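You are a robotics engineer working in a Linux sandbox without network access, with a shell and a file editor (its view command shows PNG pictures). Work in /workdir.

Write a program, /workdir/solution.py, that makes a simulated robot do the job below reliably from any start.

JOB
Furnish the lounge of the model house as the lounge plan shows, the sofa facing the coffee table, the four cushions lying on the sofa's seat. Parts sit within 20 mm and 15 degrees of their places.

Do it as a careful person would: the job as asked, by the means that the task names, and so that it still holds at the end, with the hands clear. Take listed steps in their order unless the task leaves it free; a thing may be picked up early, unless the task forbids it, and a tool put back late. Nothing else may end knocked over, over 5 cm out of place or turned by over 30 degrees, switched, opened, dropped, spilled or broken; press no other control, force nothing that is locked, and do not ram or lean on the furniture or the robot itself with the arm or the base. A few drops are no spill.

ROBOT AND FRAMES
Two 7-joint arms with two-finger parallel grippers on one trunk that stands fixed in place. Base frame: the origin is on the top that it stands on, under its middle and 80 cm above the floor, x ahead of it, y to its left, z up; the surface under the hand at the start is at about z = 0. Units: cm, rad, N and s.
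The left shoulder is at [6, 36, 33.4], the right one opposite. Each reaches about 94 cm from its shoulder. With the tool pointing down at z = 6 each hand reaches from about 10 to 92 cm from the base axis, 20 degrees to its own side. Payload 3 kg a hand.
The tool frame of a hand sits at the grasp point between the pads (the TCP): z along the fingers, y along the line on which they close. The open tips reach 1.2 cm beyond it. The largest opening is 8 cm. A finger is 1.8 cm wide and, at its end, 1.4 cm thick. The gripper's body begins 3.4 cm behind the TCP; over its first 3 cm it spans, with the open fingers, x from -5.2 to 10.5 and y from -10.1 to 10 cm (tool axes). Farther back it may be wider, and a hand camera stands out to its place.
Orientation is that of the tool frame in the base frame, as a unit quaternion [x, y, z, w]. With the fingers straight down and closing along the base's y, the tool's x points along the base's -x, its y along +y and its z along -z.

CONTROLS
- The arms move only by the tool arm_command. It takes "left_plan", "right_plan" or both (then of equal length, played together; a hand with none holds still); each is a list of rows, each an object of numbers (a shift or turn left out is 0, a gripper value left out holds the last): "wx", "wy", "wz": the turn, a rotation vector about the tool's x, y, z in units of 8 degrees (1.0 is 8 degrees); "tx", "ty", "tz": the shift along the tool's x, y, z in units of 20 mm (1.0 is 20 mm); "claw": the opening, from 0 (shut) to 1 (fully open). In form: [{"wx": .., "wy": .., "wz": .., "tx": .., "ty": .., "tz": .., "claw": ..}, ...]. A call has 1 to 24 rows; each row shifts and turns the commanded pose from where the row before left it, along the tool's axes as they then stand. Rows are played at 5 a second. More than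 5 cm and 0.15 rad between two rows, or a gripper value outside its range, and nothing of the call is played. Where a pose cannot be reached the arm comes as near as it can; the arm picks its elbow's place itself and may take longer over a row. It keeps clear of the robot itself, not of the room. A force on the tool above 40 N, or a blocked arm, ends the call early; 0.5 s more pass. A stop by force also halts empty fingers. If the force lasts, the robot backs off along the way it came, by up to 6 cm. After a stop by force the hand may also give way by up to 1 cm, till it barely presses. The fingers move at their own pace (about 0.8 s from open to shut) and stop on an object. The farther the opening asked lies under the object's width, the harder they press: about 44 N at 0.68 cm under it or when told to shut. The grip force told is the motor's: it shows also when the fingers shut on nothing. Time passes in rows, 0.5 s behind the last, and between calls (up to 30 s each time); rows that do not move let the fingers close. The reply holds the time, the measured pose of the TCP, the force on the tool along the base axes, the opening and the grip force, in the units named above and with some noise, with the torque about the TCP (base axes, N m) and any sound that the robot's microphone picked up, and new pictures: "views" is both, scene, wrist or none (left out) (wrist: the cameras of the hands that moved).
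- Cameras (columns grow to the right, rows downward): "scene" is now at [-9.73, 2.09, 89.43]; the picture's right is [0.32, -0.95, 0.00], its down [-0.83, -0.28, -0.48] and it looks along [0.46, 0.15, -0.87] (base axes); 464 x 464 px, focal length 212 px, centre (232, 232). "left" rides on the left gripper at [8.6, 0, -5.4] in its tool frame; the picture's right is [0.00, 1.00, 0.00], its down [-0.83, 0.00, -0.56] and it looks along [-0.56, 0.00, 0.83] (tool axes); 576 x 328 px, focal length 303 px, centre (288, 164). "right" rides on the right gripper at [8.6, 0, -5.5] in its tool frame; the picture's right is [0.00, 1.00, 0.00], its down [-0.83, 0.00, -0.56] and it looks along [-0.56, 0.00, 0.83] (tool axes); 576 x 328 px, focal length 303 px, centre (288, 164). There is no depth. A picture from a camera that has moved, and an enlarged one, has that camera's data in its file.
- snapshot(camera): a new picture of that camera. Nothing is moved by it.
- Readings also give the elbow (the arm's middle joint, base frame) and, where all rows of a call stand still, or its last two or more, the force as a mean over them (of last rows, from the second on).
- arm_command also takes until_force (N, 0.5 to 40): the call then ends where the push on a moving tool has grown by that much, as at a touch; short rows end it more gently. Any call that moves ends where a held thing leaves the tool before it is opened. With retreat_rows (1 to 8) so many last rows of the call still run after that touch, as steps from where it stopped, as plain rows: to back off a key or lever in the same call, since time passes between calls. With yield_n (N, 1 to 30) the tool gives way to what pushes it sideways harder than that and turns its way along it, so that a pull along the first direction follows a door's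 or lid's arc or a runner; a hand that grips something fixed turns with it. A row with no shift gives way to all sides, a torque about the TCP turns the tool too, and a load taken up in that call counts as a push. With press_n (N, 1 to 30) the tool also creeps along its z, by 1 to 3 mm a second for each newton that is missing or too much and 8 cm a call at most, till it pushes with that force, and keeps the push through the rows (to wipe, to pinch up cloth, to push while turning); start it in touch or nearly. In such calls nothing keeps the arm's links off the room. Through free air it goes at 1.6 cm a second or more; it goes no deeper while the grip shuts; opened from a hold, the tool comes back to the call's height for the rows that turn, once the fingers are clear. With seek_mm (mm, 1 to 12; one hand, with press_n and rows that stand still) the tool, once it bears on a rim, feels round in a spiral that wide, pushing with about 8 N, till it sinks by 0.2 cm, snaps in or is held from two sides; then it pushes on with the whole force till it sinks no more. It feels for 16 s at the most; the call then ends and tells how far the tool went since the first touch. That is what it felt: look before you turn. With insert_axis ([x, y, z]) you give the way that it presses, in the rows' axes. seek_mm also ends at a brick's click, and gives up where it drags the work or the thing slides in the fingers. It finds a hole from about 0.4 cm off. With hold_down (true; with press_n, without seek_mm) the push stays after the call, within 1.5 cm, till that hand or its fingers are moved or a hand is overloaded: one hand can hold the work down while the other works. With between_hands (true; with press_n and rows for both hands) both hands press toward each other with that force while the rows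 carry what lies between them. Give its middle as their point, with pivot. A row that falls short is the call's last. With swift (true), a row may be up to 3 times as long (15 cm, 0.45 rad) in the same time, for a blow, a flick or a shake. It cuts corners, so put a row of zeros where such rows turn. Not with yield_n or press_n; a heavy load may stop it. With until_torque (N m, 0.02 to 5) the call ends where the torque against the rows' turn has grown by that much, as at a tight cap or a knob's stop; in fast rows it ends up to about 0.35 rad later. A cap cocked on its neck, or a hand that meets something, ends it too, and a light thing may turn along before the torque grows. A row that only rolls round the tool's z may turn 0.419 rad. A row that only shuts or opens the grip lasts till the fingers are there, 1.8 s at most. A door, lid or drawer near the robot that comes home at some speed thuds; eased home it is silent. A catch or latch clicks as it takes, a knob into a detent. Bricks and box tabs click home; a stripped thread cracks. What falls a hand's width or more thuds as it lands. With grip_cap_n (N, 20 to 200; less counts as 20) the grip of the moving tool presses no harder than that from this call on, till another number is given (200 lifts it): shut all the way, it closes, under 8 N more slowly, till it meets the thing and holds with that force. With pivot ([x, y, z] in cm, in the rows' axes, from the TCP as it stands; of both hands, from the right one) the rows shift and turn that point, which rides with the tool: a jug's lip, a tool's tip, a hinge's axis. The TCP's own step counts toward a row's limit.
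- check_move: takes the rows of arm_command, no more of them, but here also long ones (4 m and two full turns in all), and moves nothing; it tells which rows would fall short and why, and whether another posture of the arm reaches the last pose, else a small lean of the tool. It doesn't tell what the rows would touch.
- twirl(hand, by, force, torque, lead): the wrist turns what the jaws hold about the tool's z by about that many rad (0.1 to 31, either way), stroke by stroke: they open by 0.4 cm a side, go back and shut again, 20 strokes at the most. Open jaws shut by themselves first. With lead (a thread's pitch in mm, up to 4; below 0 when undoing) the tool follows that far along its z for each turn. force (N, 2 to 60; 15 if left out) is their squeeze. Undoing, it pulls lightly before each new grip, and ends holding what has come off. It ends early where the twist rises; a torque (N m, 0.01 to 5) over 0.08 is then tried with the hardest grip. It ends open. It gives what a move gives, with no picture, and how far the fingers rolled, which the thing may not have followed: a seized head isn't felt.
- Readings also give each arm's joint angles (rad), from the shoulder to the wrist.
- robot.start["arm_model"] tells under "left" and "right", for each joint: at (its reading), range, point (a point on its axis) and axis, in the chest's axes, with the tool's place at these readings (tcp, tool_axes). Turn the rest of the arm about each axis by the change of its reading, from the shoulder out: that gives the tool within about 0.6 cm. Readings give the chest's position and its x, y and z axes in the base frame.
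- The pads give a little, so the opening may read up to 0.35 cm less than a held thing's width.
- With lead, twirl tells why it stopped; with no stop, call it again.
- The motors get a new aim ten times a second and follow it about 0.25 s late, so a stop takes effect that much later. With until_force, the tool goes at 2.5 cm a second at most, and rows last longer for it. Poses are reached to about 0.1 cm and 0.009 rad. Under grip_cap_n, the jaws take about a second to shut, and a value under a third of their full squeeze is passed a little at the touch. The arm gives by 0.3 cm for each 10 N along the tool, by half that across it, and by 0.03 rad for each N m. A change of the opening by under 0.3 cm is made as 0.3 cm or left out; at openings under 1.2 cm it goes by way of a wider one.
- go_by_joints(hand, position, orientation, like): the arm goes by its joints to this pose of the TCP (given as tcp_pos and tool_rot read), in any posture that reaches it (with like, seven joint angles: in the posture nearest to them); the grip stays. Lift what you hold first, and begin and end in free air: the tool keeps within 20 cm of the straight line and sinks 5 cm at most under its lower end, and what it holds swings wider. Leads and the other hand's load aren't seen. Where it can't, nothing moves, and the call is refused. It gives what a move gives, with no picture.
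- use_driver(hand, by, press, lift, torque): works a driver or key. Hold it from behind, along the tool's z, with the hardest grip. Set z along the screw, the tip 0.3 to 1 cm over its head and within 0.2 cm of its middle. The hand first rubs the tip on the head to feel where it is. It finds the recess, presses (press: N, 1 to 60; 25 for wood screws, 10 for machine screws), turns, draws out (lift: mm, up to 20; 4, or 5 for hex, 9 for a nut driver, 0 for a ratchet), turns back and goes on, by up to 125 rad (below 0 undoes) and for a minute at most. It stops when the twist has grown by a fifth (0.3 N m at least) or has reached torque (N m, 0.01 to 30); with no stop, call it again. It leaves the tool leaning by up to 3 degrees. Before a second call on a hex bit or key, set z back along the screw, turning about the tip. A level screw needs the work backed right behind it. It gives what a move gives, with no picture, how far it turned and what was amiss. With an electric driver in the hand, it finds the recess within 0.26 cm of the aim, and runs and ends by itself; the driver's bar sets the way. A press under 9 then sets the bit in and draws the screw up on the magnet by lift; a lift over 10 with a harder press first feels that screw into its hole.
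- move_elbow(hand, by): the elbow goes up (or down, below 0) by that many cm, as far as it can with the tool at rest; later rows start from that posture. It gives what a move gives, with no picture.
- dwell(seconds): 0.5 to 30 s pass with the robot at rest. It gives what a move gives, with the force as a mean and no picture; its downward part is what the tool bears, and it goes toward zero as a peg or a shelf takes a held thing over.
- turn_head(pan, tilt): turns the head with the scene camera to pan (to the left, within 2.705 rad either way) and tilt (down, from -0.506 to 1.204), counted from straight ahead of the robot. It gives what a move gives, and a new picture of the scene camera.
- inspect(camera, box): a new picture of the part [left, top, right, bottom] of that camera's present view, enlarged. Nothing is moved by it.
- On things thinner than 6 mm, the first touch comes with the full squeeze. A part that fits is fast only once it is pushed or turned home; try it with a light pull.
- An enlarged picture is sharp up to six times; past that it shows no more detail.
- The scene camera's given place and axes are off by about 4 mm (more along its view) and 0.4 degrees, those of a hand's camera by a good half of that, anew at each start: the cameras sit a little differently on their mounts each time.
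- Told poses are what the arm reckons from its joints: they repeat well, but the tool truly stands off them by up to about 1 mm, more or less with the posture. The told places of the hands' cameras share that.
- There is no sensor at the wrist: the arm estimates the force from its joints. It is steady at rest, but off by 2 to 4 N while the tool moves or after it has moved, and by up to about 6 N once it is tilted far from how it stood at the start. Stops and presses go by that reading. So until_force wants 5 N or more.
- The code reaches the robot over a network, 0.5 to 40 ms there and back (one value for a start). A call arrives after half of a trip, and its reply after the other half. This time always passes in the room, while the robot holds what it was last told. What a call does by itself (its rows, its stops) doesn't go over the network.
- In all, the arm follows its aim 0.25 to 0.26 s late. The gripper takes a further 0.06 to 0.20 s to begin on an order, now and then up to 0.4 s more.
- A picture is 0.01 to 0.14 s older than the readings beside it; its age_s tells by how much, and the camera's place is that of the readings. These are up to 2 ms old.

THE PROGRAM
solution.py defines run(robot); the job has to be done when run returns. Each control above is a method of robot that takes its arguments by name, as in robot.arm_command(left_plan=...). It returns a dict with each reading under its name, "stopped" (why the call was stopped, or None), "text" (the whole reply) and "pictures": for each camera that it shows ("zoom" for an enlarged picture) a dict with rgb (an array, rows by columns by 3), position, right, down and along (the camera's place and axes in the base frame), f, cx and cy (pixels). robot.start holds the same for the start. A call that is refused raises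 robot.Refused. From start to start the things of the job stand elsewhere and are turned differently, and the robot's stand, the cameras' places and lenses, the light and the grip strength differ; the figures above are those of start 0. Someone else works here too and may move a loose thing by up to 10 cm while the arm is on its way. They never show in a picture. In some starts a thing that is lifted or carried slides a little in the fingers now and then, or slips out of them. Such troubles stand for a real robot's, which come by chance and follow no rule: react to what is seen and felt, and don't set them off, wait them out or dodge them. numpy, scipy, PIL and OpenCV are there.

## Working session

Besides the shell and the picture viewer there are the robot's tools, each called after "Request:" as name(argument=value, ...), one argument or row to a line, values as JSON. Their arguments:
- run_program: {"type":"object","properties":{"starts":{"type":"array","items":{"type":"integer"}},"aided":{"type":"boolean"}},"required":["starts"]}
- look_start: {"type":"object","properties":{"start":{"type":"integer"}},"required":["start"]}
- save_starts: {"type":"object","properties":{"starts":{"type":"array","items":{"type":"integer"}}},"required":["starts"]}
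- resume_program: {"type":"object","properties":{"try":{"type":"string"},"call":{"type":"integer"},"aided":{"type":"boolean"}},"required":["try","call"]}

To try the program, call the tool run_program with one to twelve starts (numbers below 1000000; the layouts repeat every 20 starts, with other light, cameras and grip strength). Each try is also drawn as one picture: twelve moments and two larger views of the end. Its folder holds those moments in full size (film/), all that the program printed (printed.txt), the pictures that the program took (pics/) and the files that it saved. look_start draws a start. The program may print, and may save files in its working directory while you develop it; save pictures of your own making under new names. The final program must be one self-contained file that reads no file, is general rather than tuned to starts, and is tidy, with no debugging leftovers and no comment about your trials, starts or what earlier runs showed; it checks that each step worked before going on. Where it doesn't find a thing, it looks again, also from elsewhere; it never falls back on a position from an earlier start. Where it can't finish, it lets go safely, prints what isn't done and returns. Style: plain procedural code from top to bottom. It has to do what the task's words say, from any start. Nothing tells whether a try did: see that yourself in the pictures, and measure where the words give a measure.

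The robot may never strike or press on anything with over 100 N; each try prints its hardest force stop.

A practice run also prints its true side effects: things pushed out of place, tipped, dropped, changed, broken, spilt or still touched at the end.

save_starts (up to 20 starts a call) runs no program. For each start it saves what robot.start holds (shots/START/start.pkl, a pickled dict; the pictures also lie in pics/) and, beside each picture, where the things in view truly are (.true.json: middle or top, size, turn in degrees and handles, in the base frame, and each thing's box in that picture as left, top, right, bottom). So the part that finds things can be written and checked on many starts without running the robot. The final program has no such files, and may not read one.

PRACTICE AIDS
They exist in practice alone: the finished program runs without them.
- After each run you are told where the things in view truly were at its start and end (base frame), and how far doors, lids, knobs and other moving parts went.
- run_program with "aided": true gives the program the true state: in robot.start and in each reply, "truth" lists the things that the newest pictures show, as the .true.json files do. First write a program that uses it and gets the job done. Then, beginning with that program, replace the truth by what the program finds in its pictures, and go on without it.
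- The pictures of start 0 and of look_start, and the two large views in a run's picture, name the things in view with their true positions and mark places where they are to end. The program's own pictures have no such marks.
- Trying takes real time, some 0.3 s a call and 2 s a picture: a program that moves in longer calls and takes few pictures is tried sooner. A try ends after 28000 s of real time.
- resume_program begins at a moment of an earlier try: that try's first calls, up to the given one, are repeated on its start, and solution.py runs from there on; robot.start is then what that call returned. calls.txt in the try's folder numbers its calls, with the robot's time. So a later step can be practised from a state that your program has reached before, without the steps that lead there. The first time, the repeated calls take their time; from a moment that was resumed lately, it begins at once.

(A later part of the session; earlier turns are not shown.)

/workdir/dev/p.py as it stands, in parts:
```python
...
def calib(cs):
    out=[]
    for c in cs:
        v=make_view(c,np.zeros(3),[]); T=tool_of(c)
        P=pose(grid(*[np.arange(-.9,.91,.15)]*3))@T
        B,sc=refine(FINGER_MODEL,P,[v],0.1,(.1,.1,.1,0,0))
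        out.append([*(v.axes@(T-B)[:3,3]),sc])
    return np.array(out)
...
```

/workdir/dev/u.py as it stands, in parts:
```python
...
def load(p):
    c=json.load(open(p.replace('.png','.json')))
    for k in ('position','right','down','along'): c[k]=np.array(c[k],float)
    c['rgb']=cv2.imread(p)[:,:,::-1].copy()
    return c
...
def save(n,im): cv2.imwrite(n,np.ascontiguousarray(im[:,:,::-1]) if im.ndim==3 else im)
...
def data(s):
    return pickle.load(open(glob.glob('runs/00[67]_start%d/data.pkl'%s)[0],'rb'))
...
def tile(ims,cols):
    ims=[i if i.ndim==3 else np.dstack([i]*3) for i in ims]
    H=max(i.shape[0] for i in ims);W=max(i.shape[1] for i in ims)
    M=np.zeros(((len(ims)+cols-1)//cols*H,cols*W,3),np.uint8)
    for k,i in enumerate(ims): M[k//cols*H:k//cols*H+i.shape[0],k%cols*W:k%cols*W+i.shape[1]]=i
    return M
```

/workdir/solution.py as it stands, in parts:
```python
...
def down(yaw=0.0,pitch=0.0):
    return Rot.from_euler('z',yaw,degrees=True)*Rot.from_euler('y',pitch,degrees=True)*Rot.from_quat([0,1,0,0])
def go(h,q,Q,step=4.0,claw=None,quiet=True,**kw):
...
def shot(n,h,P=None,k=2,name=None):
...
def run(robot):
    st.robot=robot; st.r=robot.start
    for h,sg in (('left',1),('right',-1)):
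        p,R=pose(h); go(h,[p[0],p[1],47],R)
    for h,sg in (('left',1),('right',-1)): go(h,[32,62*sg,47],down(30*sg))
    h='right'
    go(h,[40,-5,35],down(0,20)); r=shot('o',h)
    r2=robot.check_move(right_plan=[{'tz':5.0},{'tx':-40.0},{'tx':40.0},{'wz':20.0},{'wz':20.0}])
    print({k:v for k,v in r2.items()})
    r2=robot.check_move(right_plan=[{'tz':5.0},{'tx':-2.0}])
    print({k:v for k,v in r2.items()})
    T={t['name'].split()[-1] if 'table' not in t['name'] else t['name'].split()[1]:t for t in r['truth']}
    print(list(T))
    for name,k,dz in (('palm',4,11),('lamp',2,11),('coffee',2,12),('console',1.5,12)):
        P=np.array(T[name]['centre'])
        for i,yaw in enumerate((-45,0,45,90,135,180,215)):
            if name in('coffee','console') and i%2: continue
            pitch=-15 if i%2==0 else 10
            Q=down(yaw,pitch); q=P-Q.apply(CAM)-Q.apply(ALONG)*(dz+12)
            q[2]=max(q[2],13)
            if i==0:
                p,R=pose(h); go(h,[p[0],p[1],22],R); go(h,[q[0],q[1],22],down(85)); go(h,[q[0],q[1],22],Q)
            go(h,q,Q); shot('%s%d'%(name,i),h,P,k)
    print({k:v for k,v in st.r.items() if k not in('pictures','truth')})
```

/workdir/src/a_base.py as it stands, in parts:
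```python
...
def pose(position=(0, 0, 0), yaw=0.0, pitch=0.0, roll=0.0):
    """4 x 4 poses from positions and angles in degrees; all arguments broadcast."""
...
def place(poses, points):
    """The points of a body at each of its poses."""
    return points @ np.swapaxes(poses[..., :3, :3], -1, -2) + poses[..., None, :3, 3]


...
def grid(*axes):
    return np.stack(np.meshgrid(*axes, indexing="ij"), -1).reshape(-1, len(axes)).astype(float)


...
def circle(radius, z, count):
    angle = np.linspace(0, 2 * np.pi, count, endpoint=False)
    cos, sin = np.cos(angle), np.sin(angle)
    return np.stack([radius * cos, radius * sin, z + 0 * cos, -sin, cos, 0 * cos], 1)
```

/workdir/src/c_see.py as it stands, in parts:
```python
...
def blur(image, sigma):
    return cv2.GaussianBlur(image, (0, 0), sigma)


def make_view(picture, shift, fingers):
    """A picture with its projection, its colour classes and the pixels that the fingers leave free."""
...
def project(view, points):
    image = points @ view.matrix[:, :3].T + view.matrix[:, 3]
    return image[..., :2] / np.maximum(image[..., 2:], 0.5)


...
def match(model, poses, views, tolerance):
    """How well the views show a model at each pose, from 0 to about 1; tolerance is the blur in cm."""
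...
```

Request:
run_program(
  starts=[0],
  aided=true,
)

```text
start 0: the program crashed; ended at 13 s after 8 calls; force stops 0; side effects: none; picture: runs/009_start0/film.png
truly, at the start (base frame, cm): miniature grey sofa middle [30.0, 48.0, 3.2], turned 0.0 degrees; miniature console table middle [37.3, 5.3, 1.9], turned -90.0 degrees; miniature floor lamp middle [33.0, -1.8, 4.2], turned -157.0 degrees; miniature coffee table middle [39.2, -7.4, 1.1], turned 11.0 degrees; keep box lid middle [65.6, -15.0, 5.9], turned to -0.0 degrees (shut 0.0, open 105.0); wooden keep box middle [66.0, -15.0, 2.8], turned -90.0 degrees; miniature box tree middle [59.7, 36.3, 12.8], turned -90.0 degrees; miniature rug middle [62.4, 1.2, 0.1], its own corners [[55.4, 6.7, 0.1], [55.3, -3.2, 0.1], [69.2, -4.0, 0.1], [69.3, 5.8, 0.1]], 100% lying open; floor veneer strip middle [52.3, -11.7, 0.1], turned 4.0 degrees; miniature armchair middle [48.0, -4.5, 1.8], turned -10.0 degrees; floor veneer strip middle [52.0, -15.7, 0.1], turned 2.0 degrees; model house middle [45.0, 46.0, 20.6], turned -90.0 degrees; sanding block middle [66.0, -28.5, 1.5], turned 0.0 degrees; miniature armchair middle [47.5, 3.5, 1.8], turned 5.0 degrees; resin armchair print middle [48.5, -26.1, 2.2], turned 0.0 degrees; miniature log middle [58.9, 37.8, 4.7], turned -90.0 degrees
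truly, at the end (base frame, cm): miniature grey sofa middle [30.0, 48.0, 3.2], turned 0.0 degrees; miniature cushion middle [27.7, 7.0, 0.4], turned -67.0 degrees; miniature cushion middle [37.6, -14.3, 0.4], turned 25.0 degrees; miniature cushion middle [28.0, 1.9, 0.4], turned 118.0 degrees; miniature cushion middle [50.0, -13.0, 0.5], turned 49.0 degrees; miniature console table middle [37.3, 5.3, 1.9], turned -90.0 degrees; miniature floor lamp middle [33.0, -1.8, 4.2], turned -157.0 degrees; miniature coffee table middle [39.2, -7.4, 1.1], turned 11.0 degrees; miniature armchair middle [48.0, -4.5, 1.8], turned -10.0 degrees; miniature vase middle [33.5, -7.0, 0.9], turned -90.0 degrees; miniature armchair middle [47.5, 3.5, 1.8], turned 5.0 degrees; miniature fruit bowl middle [33.5, -10.5, 0.4], turned -90.0 degrees; miniature book middle [28.6, -8.7, 0.2], turned -80.0 degrees; miniature book middle [28.0, -6.0, 0.2], turned -105.0 degrees; miniature book middle [28.0, -11.4, 0.2], turned -55.0 degrees; soft dusting brush middle [37.5, -19.6, 0.5], turned -1.0 degrees
truly, parts that move: keep box lid turns from 0 (shut) to 105 (open) degrees: -0 at the start, -0 to -0 on the way, -0 at the end; curing box door turns from 0 (shut) to 115 (open) degrees: 0 at the start, 0 to 0 on the way, 0 at the end
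ion', 'centre': [27.7, 7.0, 0.4], 'size': [2.1, 2.1, 0.8], 'yaw': -67.0, 'tilt': 0, 'foot_top_z': [0.0, 0.8]}, {'name': 'miniature cushion', 'centre': [37.6, -14.3, 0.4], 'size': [2.1, 2.1, 0.8], 'yaw': 25.0, 'tilt': 0, 'foot_top_z': [0.0, 0.8]}, {'name': 'miniature cushion', 'centre': [28.0, 1.9, 0.4], 'size': [2.1, 2.1, 0.8], 'yaw': 118.0, 'tilt': 0, 'foot_top_z': [0.0, 0.8]}, {'name': 'miniature cushion', 'centre': [50.0, -13.0, 0.5], 'size': [2.1, 2.1, 0.8], 'yaw': 49.0, 'tilt': 11, 'foot_top_z': [-0.2, 1.2]}, {'name': 'miniature console table', 'centre': [37.3, 5.3, 1.9], 'size': [2.4, 12.4, 3.7], 'yaw': -90.0, 'tilt': 0, 'foot_top_z': [0.0, 3.7]}, {'name': 'miniature floor lamp', 'centre': [33.0, -1.8, 4.2], 'size': [2.2, 2.2, 8.3], 'yaw': -157.0, 'tilt': 0, 'foot_top_z': [0.0, 8.3]}, {'name': 'miniature coffee table', 'centre': [39.2, -7.4, 1.1], 'size': [3.8, 6.8, 2.1], 'yaw': 11.0, 'tilt': 0, 'foot_top_z': [0.0, 2.1]}, {'name': 'miniature armchair', 'centre': [48.0, -4.5, 1.8], 'size': [4.6, 5.4, 3.6], 'yaw': -10.0, 'tilt': 0, 'foot_top_z': [0.0, 3.6]}, {'name': 'miniature vase', 'centre': [33.5, -7.0, 0.9], 'size': [1.0, 1.0, 1.7], 'yaw': -90.0, 'tilt': 0, 'foot_top_z': [0.0, 1.7]}, {'name': 'miniature armchair', 'centre': [47.5, 3.5, 1.8], 'size': [4.6, 5.4, 3.6], 'yaw': 5.0, 'tilt': 0, 'foot_top_z': [0.0, 3.6]}, {'name': 'miniature fruit bowl', 'centre': [33.5, -10.5, 0.4], 'size': [1.8, 1.8, 0.8], 'yaw': -90.0, 'tilt': 0, 'foot_top_z': [0.0, 0.8]}, {'name': 'miniature book', 'centre': [28.6, -8.7, 0.2], 'size': [1.2, 1.6, 0.4], 'yaw': -80.0, 'tilt': 0, 'foot_top_z': [0.0, 0.4]}, {'name': 'miniature book', 'centre': [28.0, -6.0, 0.2], 'size': [1.2, 1.6, 0.4], 'yaw': -105.0, 'tilt': 0, 'foot_top_z': [0.0, 0.4]}, {'name': 'miniature book', 'centre': [28.0, -11.4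, 0.2], 'size': [1.2, 1.6, 0.4], 'yaw': -55.0, 'tilt': 0, 'foot_top_z': [0.0, 0.4]}, {'name': 'soft dusting brush', 'centre': [37.5, -19.6, 0.5], 'size': [20.0, 2.6, 1.1], 'yaw': -1.0, 'tilt': 0, 'foot_top_z': [0.0, 1.1]}], 'pictures': {}}
['sofa', 'cushion', 'console', 'lamp', 'coffee', 'armchair', 'vase', 'bowl', 'book', 'brush']
Traceback (most recent call last):
  File "solution.py", line 57, in run
    P=np.array(T[name]['centre'])
               ~^^^^^^
KeyError: 'palm'
```

```bash
cd /workdir && cut -c1-900 runs/009_start0/printed.txt | head -3; python3 - <<'E'
s=open('solution.py').read()
s=s.replace("    print(list(T))","    go(h,[34,-8,22],down(-0,-10)); go(h,[40,-3,22],down(180-0,0) if 0 else down(0,-10)); go(h,[34,-3,30],down(0,-5)); r=shot('o2',h); T.update({t['name'].split()[-1]:t for t in r['truth'] if 'palm' in t['name']})")
s=s.replace("print({k:v for k,v in r2.items()})","print({k:v for k,v in r2.items() if k!='truth'})")
open('solution.py','w').write(s)
E
```

```text
  right err [-0.09  0.06 -0.3 ] 0.006 w 8.0 F [-0.5, -2.1, -1.1] None
{'stopped': None, 'text': 'right hand would fall short: row 2, 3, 4, 5 (row 2: the arm is stretched; short by 41.2 cm and 0.0 rad; another posture of the arm reaches the last pose)', 'right hand would fall short': 'row 2, 3, 4, 5 (row 2: the arm is stretched; short by 41.2 cm and 0.0 rad; another posture of the arm reaches the last pose)', 'truth': [{'name': 'miniature grey sofa', 'centre': [30.0, 48.0, 3.2], 'size': [5.8, 19.4, 3.9], 'yaw': 0.0, 'tilt': 0, 'foot_top_z': [1.2, 5.2]}, {'name': 'miniature cushion', 'centre': [27.7, 7.0, 0.4], 'size': [2.1, 2.1, 0.8], 'yaw': -67.0, 'tilt': 0, 'foot_top_z': [0.0, 0.8]}, {'name': 'miniature cushion', 'centre': [37.6, -14.3, 0.4], 'size': [2.1, 2.1, 0.8], 'yaw': 25.0, 'tilt':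 0, 'foot_top_z': [0.0, 0.8]}, {'name': 'miniature cushion', 'centre': [28.0, 1.9, 0.4], 'size': [2.1, 2.1, 0.8], 'yaw': 118.0, 'tilt': 0, 'foot_top_z': [0.0, 0.8]}, {'nam
{'stopped': None, 'text': 'every row is in reach', 'every row is in reach': '', 'truth': [{'name': 'miniature grey sofa', 'centre': [30.0, 48.0, 3.2], 'size': [5.8, 19.4, 3.9], 'yaw': 0.0, 'tilt': 0, 'foot_top_z': [1.2, 5.2]}, {'name': 'miniature cushion', 'centre': [27.7, 7.0, 0.4], 'size': [2.1, 2.1, 0.8], 'yaw': -67.0, 'tilt': 0, 'foot_top_z': [0.0, 0.8]}, {'name': 'miniature cushion', 'centre': [37.6, -14.3, 0.4], 'size': [2.1, 2.1, 0.8], 'yaw': 25.0, 'tilt': 0, 'foot_top_z': [0.0, 0.8]}, {'name': 'miniature cushion', 'centre': [28.0, 1.9, 0.4], 'size': [2.1, 2.1, 0.8], 'yaw': 118.0, 'tilt': 0, 'foot_top_z': [0.0, 0.8]}, {'name': 'miniature cushion', 'centre': [50.0, -13.0, 0.5], 'size': [2.1, 2.1, 0.8], 'yaw': 49.0, 'tilt': 11, 'foot_top_z': [-0.2, 1.2]}, {'name': 'miniature console table', 'centre': [37.3, 5.3, 1.9], 'size': [2.4, 12.4, 3.7], 'yaw': -90.0, 'tilt': 0, 'foot_top_z': 
```

Request:
run_program(
  starts=[0],
  aided=true,
)

```text
start 0: the program crashed; ended at 17 s after 12 calls; force stops 0; side effects: none; picture: runs/010_start0/film.png
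truly, at the start (base frame, cm): miniature grey sofa middle [30.0, 48.0, 3.2], turned 0.0 degrees; miniature console table middle [37.3, 5.3, 1.9], turned -90.0 degrees; miniature floor lamp middle [33.0, -1.8, 4.2], turned -157.0 degrees; miniature coffee table middle [39.2, -7.4, 1.1], turned 11.0 degrees; keep box lid middle [65.6, -15.0, 5.9], turned to -0.0 degrees (shut 0.0, open 105.0); wooden keep box middle [66.0, -15.0, 2.8], turned -90.0 degrees; miniature box tree middle [59.7, 36.3, 12.8], turned -90.0 degrees; miniature rug middle [62.4, 1.2, 0.1], its own corners [[55.4, 6.7, 0.1], [55.3, -3.2, 0.1], [69.2, -4.0, 0.1], [69.3, 5.8, 0.1]], 100% lying open; floor veneer strip middle [52.3, -11.7, 0.1], turned 4.0 degrees; miniature armchair middle [48.0, -4.5, 1.8], turned -10.0 degrees; floor veneer strip middle [52.0, -15.7, 0.1], turned 2.0 degrees; model house middle [45.0, 46.0, 20.6], turned -90.0 degrees; sanding block middle [66.0, -28.5, 1.5], turned 0.0 degrees; miniature armchair middle [47.5, 3.5, 1.8], turned 5.0 degrees; resin armchair print middle [48.5, -26.1, 2.2], turned 0.0 degrees; miniature log middle [58.9, 37.8, 4.7], turned -90.0 degrees
truly, at the end (base frame, cm): miniature grey sofa middle [30.0, 48.0, 3.2], turned 0.0 degrees; miniature cushion middle [37.6, -14.3, 0.4], turned 25.0 degrees; miniature cushion middle [50.0, -13.0, 0.5], turned 49.0 degrees; miniature console table middle [37.3, 5.3, 1.9], turned -90.0 degrees; miniature floor lamp middle [33.0, -1.8, 4.2], turned -157.0 degrees; miniature coffee table middle [39.2, -7.4, 1.1], turned 11.0 degrees; miniature vase middle [33.5, -7.0, 0.9], turned -90.0 degrees; miniature fruit bowl middle [33.5, -10.5, 0.4], turned -90.0 degrees; miniature armchair middle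 [48.0, -4.5, 1.8], turned -10.0 degrees; miniature armchair middle [47.5, 3.5, 1.8], turned 5.0 degrees; log dish middle [23.5, -16.5, 0.7], turned -90.0 degrees; soft dusting brush middle [37.5, -19.6, 0.5], turned -1.0 degrees; floor veneer strip middle [52.3, -11.7, 0.1], turned 4.0 degrees; floor veneer strip middle [52.0, -15.7, 0.1], turned 2.0 degrees; resin armchair print middle [48.5, -26.1, 2.2], turned 0.0 degrees; miniature rug middle [62.4, 1.2, 0.1], its own corners [[55.4, 6.7, 0.1], [55.3, -3.2, 0.1], [69.2, -4.0, 0.1], [69.3, 5.8, 0.1]], 100% lying open
truly, parts that move: keep box lid turns from 0 (shut) to 105 (open) degrees: -0 at the start, -0 to -0 on the way, -0 at the end; curing box door turns from 0 (shut) to 115 (open) degrees: 0 at the start, 0 to 0 on the way, 0 at the end
{'stopped': None, 'text': 'right hand would fall short: row 2, 3, 4, 5 (row 2: the arm is stretched; short by 41.1 cm and 0.0 rad; another posture of the arm reaches the last pose)', 'right hand would fall short': 'row 2, 3, 4, 5 (row 2: the arm is stretched; short by 41.1 cm and 0.0 rad; another posture of the arm reaches the last pose)', 'pictures': {}}
{'stopped': None, 'text': 'every row is in reach', 'every row is in reach': '', 'pictures': {}}
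Traceback (most recent call last):
  File "solution.py", line 57, in run
    P=np.array(T[name]['centre'])
               ~^^^^^^
KeyError: 'palm'
```

```bash
cd /workdir && python3 - <<'E'
import re
s=open('solution.py').read()
s='\n'.join(l for l in s.split('\n') if 'r2' not in l and "shot('o2'" not in l and 'print({k' not in l)
s=s.replace("    for name,k,dz in","    T['palm']={'centre':[22.1,-0.2,1.1]}\n    for name,k,dz in")
open('solution.py','w').write(s)
E
```

```text
(no output)
```

Request:
run_program(
  starts=[0],
  aided=true,
)

```text
start 0: the program ran to its end; ended at 101 s after 62 calls; force stops 0; side effects: none; picture: runs/011_start0/film.png
truly, at the start (base frame, cm): miniature grey sofa middle [30.0, 48.0, 3.2], turned 0.0 degrees; miniature console table middle [37.3, 5.3, 1.9], turned -90.0 degrees; miniature floor lamp middle [33.0, -1.8, 4.2], turned -157.0 degrees; miniature coffee table middle [39.2, -7.4, 1.1], turned 11.0 degrees; keep box lid middle [65.6, -15.0, 5.9], turned to -0.0 degrees (shut 0.0, open 105.0); wooden keep box middle [66.0, -15.0, 2.8], turned -90.0 degrees; miniature box tree middle [59.7, 36.3, 12.8], turned -90.0 degrees; miniature rug middle [62.4, 1.2, 0.1], its own corners [[55.4, 6.7, 0.1], [55.3, -3.2, 0.1], [69.2, -4.0, 0.1], [69.3, 5.8, 0.1]], 100% lying open; floor veneer strip middle [52.3, -11.7, 0.1], turned 4.0 degrees; miniature armchair middle [48.0, -4.5, 1.8], turned -10.0 degrees; floor veneer strip middle [52.0, -15.7, 0.1], turned 2.0 degrees; model house middle [45.0, 46.0, 20.6], turned -90.0 degrees; sanding block middle [66.0, -28.5, 1.5], turned 0.0 degrees; miniature armchair middle [47.5, 3.5, 1.8], turned 5.0 degrees; resin armchair print middle [48.5,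 -26.1, 2.2], turned 0.0 degrees; miniature log middle [58.9, 37.8, 4.7], turned -90.0 degrees
truly, at the end (base frame, cm): miniature grey sofa middle [30.0, 48.0, 3.2], turned 0.0 degrees; miniature cushion middle [27.7, 7.0, 0.4], turned -67.0 degrees; miniature cushion middle [37.6, -14.3, 0.4], turned 25.0 degrees; miniature cushion middle [28.0, 1.9, 0.4], turned 118.0 degrees; miniature cushion middle [50.0, -13.0, 0.5], turned 49.0 degrees; miniature console table middle [37.3, 5.3, 1.9], turned -90.0 degrees; miniature potted palm middle [22.1, -0.2, 1.1], turned -141.0 degrees; miniature floor lamp middle [33.0, -1.8, 4.2], turned -157.0 degrees; miniature coffee table middle [39.2, -7.4, 1.1], turned 11.0 degrees; miniature armchair middle [47.5, 3.5, 1.8], turned 5.0 degrees; miniature armchair middle [48.0, -4.5, 1.8], turned -10.0 degrees; miniature lamp switch middle [32.8, -0.5, 0.3], slid to 0.0 (shut 0.0, open 0.4); miniature vase middle [33.5, -7.0, 0.9], turned -90.0 degrees; miniature rug middle [62.4, 1.2, 0.1], its own corners [[55.4, 6.7, 0.1], [55.3, -3.2, 0.1], [69.2, -4.0, 0.1], [69.3, 5.8, 0.1]], 100% lying open; miniature book middle [28.0, -6.0, 0.2], turned -105.0 degrees; miniature fruit bowl middle [33.5, -10.5, 0.4], turned -90.0 degrees
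truly, parts that move: keep box lid turns from 0 (shut) to 105 (open) degrees: -0 at the start, -0 to -0 on the way, -0 at the end; curing box door turns from 0 (shut) to 115 (open) degrees: 0 at the start, 0 to 0 on the way, 0 at the end; miniature lamp switch slides from 0 (shut) to 4 (open) mm: 0 at the start, 0 to 0 on the way, 0 at the end
```

```bash
cd /workdir && python3 - <<'E'
exec(open('dev/p.py').read())
D=pickle.load(open('runs/011_start0/data.pkl','rb'))
sh=calib([D['o'][0]])[0]; print(sh)
ims=[]
for n in ['palm%d'%i for i in range(7)]+['lamp%d'%i for i in range(7)]:
    c=D[n][0]; v=make_view(c,sh[:3],[]); P=[22.1,-.2,1.1] if 'palm' in n else [33,-1.8,4.2]
    u,w=project(v,np.array(P)); r=(95,95) if 'palm' in n else (95,150)
    im=cv2.getRectSubPix(c['rgb'],(2*r[0],2*r[1]),(float(u),float(w)))[::-1,::-1]
    ims.append(cv2.resize(im,None,fx=1.25,fy=1.25,interpolation=cv2.INTER_CUBIC))
a=np.vstack([np.hstack(ims[:7]),np.hstack(ims[7:])])
b=np.hstack([cv2.resize(D[n][0]['rgb'][::-1,::-1],(415,236),interpolation=cv2.INTER_AREA) for n in 'coffee0 coffee2 console0 console4'.split()])
save('v/a.png',np.vstack([a[:,:b.shape[1]],b]))
E
```

```text
[ 0.17157829  0.04352231 -0.28071553  0.95963454]
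```

View /workdir/v/a.png

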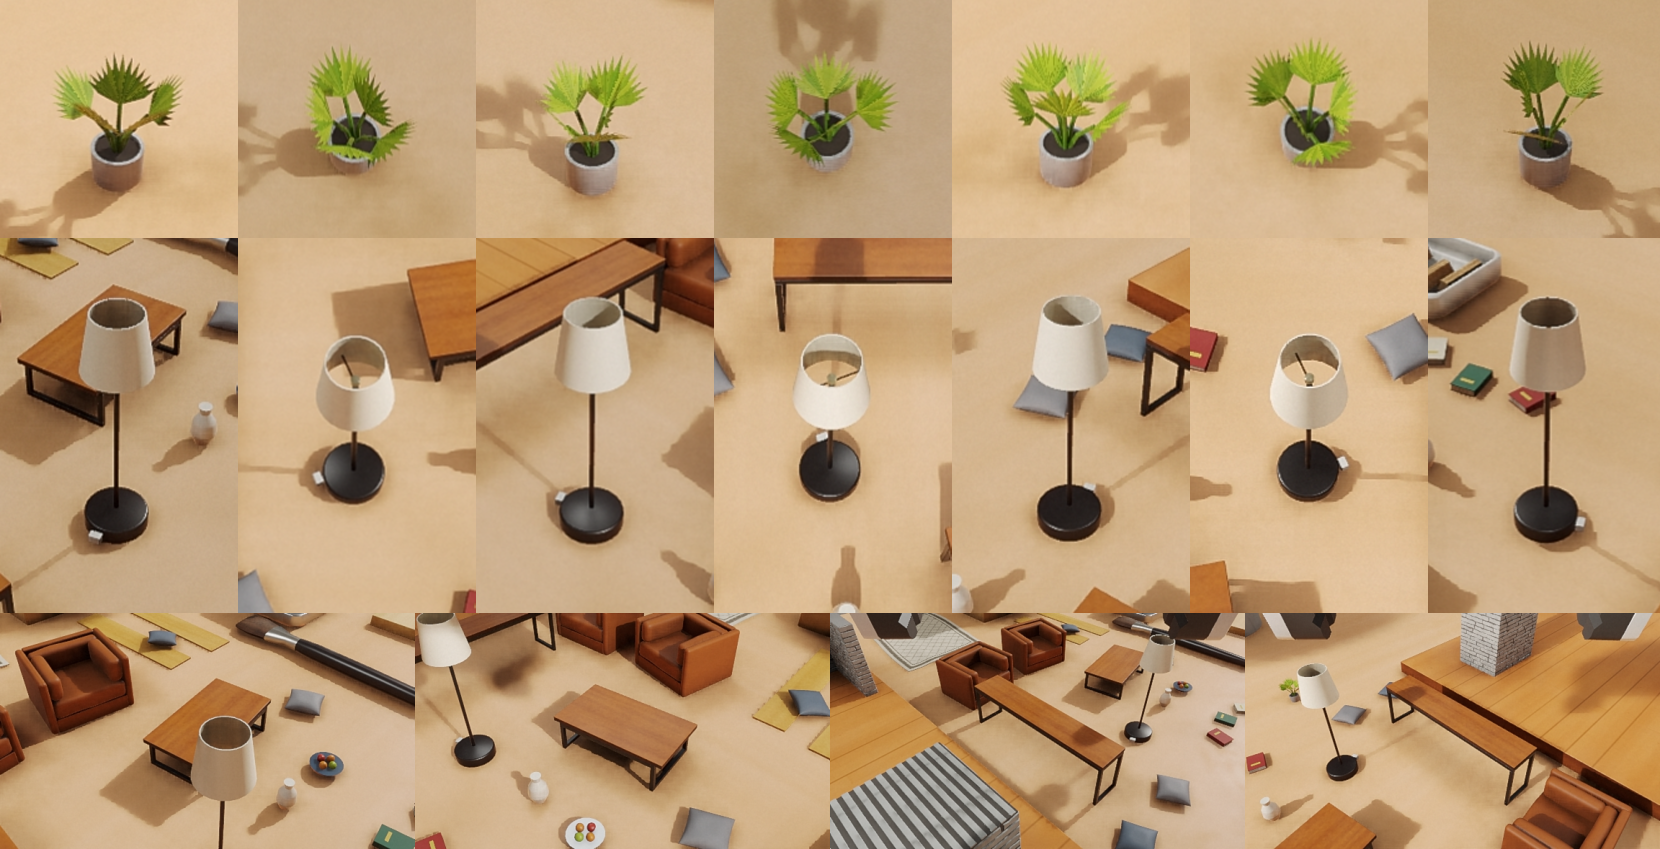

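```bash
cd /workdir && python3 - <<'E'
exec(open('dev/p.py').read())
from scipy.cluster.vq import kmeans2
from scipy.optimize import minimize
D=pickle.load(open('runs/011_start0/data.pkl','rb')); sh=np.array([.1716,.0435,-.2807])
V=[make_view(D['palm%d'%i][0],sh,[]) for i in range(7)]
T0=pose([22.1,-.2,0],-141+90)
# pot: rim circle and foot circle
best=[]
for r in np.arange(.28,.52,.02):
  for z in np.arange(.5,.9,.05):
    m=[(None,1,circle(r,z,24))]; P=T0@pose(grid(np.arange(-.2,.21,.03),np.arange(-.2,.21,.03),[0])); sc=match(m,P,V,.01); k=sc.argmax(); best.append((round(sc[k],2),round(r,2),round(z,2),np.round((np.linalg.inv(T0)@P[k])[:2,3],2)))
best.sort(key=lambda b:-b[0]); print(best[:8])
T=T0@pose([*best[0][3],0])
G=grid(np.arange(-1.3,1.3,.04),np.arange(-1.3,1.3,.04),np.arange(.9,2.3,.04))
val=[]
for v in V:
    uv=project(v,place(T,G)); val.append(ndimage.map_coordinates(cv2.dilate(v.colours['leaf'],np.ones((3,3))),[uv[:,1],uv[:,0]],order=1))
val=np.sort(val,0); keep=G[(val[1]>.6)&(val[0]>.1)]; print(len(keep),keep.min(0),keep.max(0))
keep=keep[np.hypot(keep[:,0],keep[:,1])>.3]
c,l=kmeans2(keep*[1,1,.6],5,minit='++',seed=3,iter=30)
for k in range(5):
    p=keep[l==k]; m=p.mean(0); w,U=np.linalg.eigh(np.cov(p.T))
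    print(len(p),np.round(m,2),'az',round(np.degrees(np.arctan2(m[1],m[0]))),'r',round(np.hypot(*m[:2]),2),'sd',np.round(np.sqrt(w),2),'normal',np.round(U[:,0],2))
im=np.full((400,1200,3),255,np.uint8); cols=[(255,0,0),(0,160,0),(0,0,255),(200,160,0),(160,0,160)]
for p,k in zip(keep,l):
    for o,(a,b) in enumerate([(-p[1],-p[0]),(-p[1],1.2-p[2]),(p[0],1.2-p[2])]): cv2.circle(im,(int(400*o+200+a*150),int(200+b*150)),2,cols[k],-1)
save('v/a.png',im)
# lamp
V=[make_view(D['lamp%d'%i][0],sh,[]) for i in range(7)]; T0=pose([33,-1.8,0],-157+90)
for rr,zz in (((.85,1.2),(-.1,.7)),((.6,1.0),(8,8.7)),((.95,1.25),(5.9,6.7))):
  best=[]
  for r in np.arange(*rr,.03):
    for z in np.arange(*zz,.08):
      m=[(None,1,circle(r,z,24))]; P=T0@pose(grid(np.arange(-.12,.13,.04),np.arange(-.12,.13,.04),[0])); sc=match(m,P,V,.01); k=sc.argmax(); best.append((round(float(sc[k]),2),round(float(r),2),round(float(z),2),np.round((np.linalg.inv(T0)@P[k])[:2,3],2).tolist()))
  best.sort(key=lambda b:-b[0]); print(best[:3])
G=grid(np.arange(-1.7,-.8,.04),np.arange(-.3,.8,.04),np.arange(0,.8,.04)); val=[]
for v in V:
    uv=project(v,place(T0,G)); val.append(ndimage.map_coordinates(v.tint*1.0+v.log[...,2]*.3,[uv[:,1],uv[:,0]],order=1))
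val=np.mean(val,0); k=np.argsort(-val)[:150]; print('switch',G[k].mean(0),G[k].std(0))
E
```

```text
[(np.float64(0.49), np.float64(0.34), np.float64(0.5), array([-0.02, -0.08])), (np.float64(0.49), np.float64(0.36), np.float64(0.5), array([-0.05, -0.05])), (np.float64(0.46), np.float64(0.34), np.float64(0.55), array([-0.02, -0.08])), (np.float64(0.46), np.float64(0.36), np.float64(0.55), array([-0.02, -0.08])), (np.float64(0.43), np.float64(0.38), np.float64(0.5), array([-0.05, -0.05])), (np.float64(0.42), np.float64(0.38), np.float64(0.55), array([-0.05, -0.05])), (np.float64(0.4), np.float64(0.32), np.float64(0.5), array([-0.02, -0.05])), (np.float64(0.39), np.float64(0.32), np.float64(0.55), array([-0.02, -0.05]))]
2965 [-0.74 -0.78  0.9 ] [0.42 0.94 2.14]
567 [ 0.11 -0.58  1.47] az -79 r 0.59 sd [0.09 0.16 0.17] normal [ 0.86 -0.48 -0.17]
476 [-0.39 -0.5   1.74] az -128 r 0.63 sd [0.07 0.11 0.19] normal [ 0.23 -0.88  0.42]
424 [0.32 0.14 1.58] az 24 r 0.35 sd [0.04 0.13 0.17] normal [ 0.99 -0.05 -0.11]
410 [-0.42 -0.09  1.85] az -168 r 0.43 sd [0.07 0.16 0.22] normal [ 0.88 -0.12 -0.46]
575 [0.04 0.71 1.38] az 86 r 0.71 sd [0.09 0.13 0.18] normal [ 0.73 -0.69  0.03]
[(0.77, 1.06, 0.46, [-0.04, -0.04]), (0.76, 1.03, 0.46, [-0.04, -0.04]), (0.76, 1.06, 0.38, [-0.04, -0.04])]
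[(0.75, 0.75, 8.32, [-0.04, 0.0]), (0.75, 0.78, 8.32, [-0.04, 0.0]), (0.72, 0.78, 8.24, [-0.08, 0.0])]
[(0.52, 1.1, 6.38, [-0.04, -0.04]), (0.48, 1.07, 6.38, [-0.04, -0.04]), (0.47, 1.07, 6.3, [-0.04, -0.04])]
switch [-1.28106667  0.22053333  0.34453333] [0.04149131 0.07125341 0.07001511]
```

View /workdir/v/a.png

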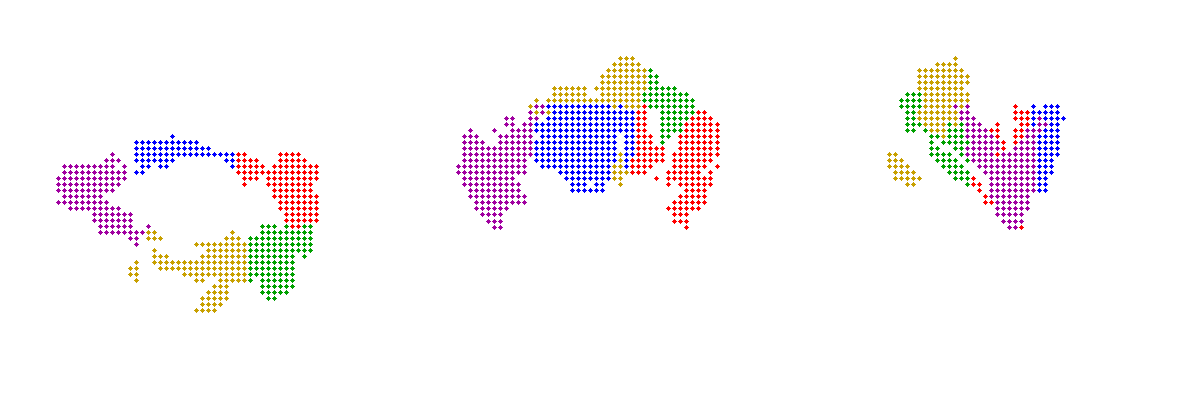

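```bash
cd /workdir && cat > dev/palmfit.py <<'E'
exec(open('dev/p.py').read())
D=pickle.load(open('runs/011_start0/data.pkl','rb')); sh=np.array([.1716,.0435,-.2807])
V=[make_view(D['palm%d'%i][0],sh,[]) for i in range(7)]
T=pose([22.1,-.2,0],-141+90)@pose([-.03,-.06,0])
C=[np.int32(project(v,place(T,np.array([[0,0,1.3]])))[0]-80) for v in V]
M=[(blur(v.colours['leaf'],1)[c[1]:c[1]+160,c[0]:c[0]+160]>.4) for v,c in zip(V,C)]
a=np.linspace(0,2*np.pi,12,endpoint=False); disc=np.stack([0*a,np.cos(a),np.sin(a)],1)
def leafpose(p): return pose(yaw=p[0])@pose([p[1],0,p[2]],yaw=p[5],pitch=p[3])
def rend(p):
    P=place(T@leafpose(p),disc*p[4]); out=[]
    for v,c in zip(V,C):
        m=np.zeros((160,160),np.uint8); cv2.fillConvexPoly(m,np.int32((project(v,P)-c)*16),1,8,4); out.append(m>0)
    return np.array(out)
M=np.array(M); res=[]
for seed in range(5):
    rg=np.random.default_rng(seed)
    X=np.array([[az+rg.normal()*15,.6,1.55,30,.36,0] for az in(-70,-125,15,175,85)]); R=[rend(p) for p in X]
    def iou(R): u=np.any(R,0); return (u&M).sum()/(u|M).sum()
    cur=iou(R)
    for it in range(5000):
        k=it%5; p=X[k]+rg.normal(size=6)*[15,.12,.15,12,.03,8]*(rg.random(6)<.5)*(1-it/5300); p[4]=np.clip(p[4],.25,.45); p[5]=np.clip(p[5],-30,30)
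        r=rend(p); s=iou(R[:k]+[r]+R[k+1:])
        if s>cur+np.log(rg.random())*.004*(1-it/5000): X[k]=p;R[k]=r;cur=s
    res.append((cur,X.copy(),np.any(R,0))); print(round(cur,3))
res.sort(key=lambda r:-r[0]); np.set_printoptions(suppress=True)
for r in res[:2]: print(np.round(r[1],2))
ims=[]
for i,(v,c) in enumerate(zip(V,C)):
    im=cv2.resize(D['palm%d'%i][0]['rgb'][c[1]:c[1]+160,c[0]:c[0]+160],None,fx=1.5,fy=1.5)
    for p in res[0][1]: cv2.polylines(im,[np.int32((project(v,place(T@leafpose(p),disc*p[4]))-c)*1.5)],True,(255,0,255))
    for r_,z_ in((.39,.6),(.37,0)): cv2.polylines(im,[np.int32((project(v,place(T,circle(r_,z_,16)[:,:3]))-c)*1.5)],True,(0,0,255))
    ims.append(im[::-1,::-1])
save('v/a.png',tile(ims,7))
E
python3 dev/palmfit.py
```

```text
0.681
0.692
0.677
0.668
0.699
[[ -75.82    0.67    1.43   43.3     0.34  -12.98]
 [-138.37    0.65    1.5    37.42    0.4    -1.47]
 [   0.55    0.28    1.51    5.38    0.37   -9.12]
 [ 147.68    0.53    1.39   25.77    0.41   -1.51]
 [  71.34    0.7     1.26   45.83    0.41   -4.18]]
[[ -74.77    0.66    1.44   43.81    0.34  -16.49]
 [-138.29    0.55    1.49   46.65    0.44  -12.15]
 [ 179.02   -0.28    1.54  175.69    0.4    -5.2 ]
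 [ 146.88    0.47    1.45   33.88    0.42   -3.36]
 [  69.36    0.71    1.28   45.14    0.39   -0.57]]
```

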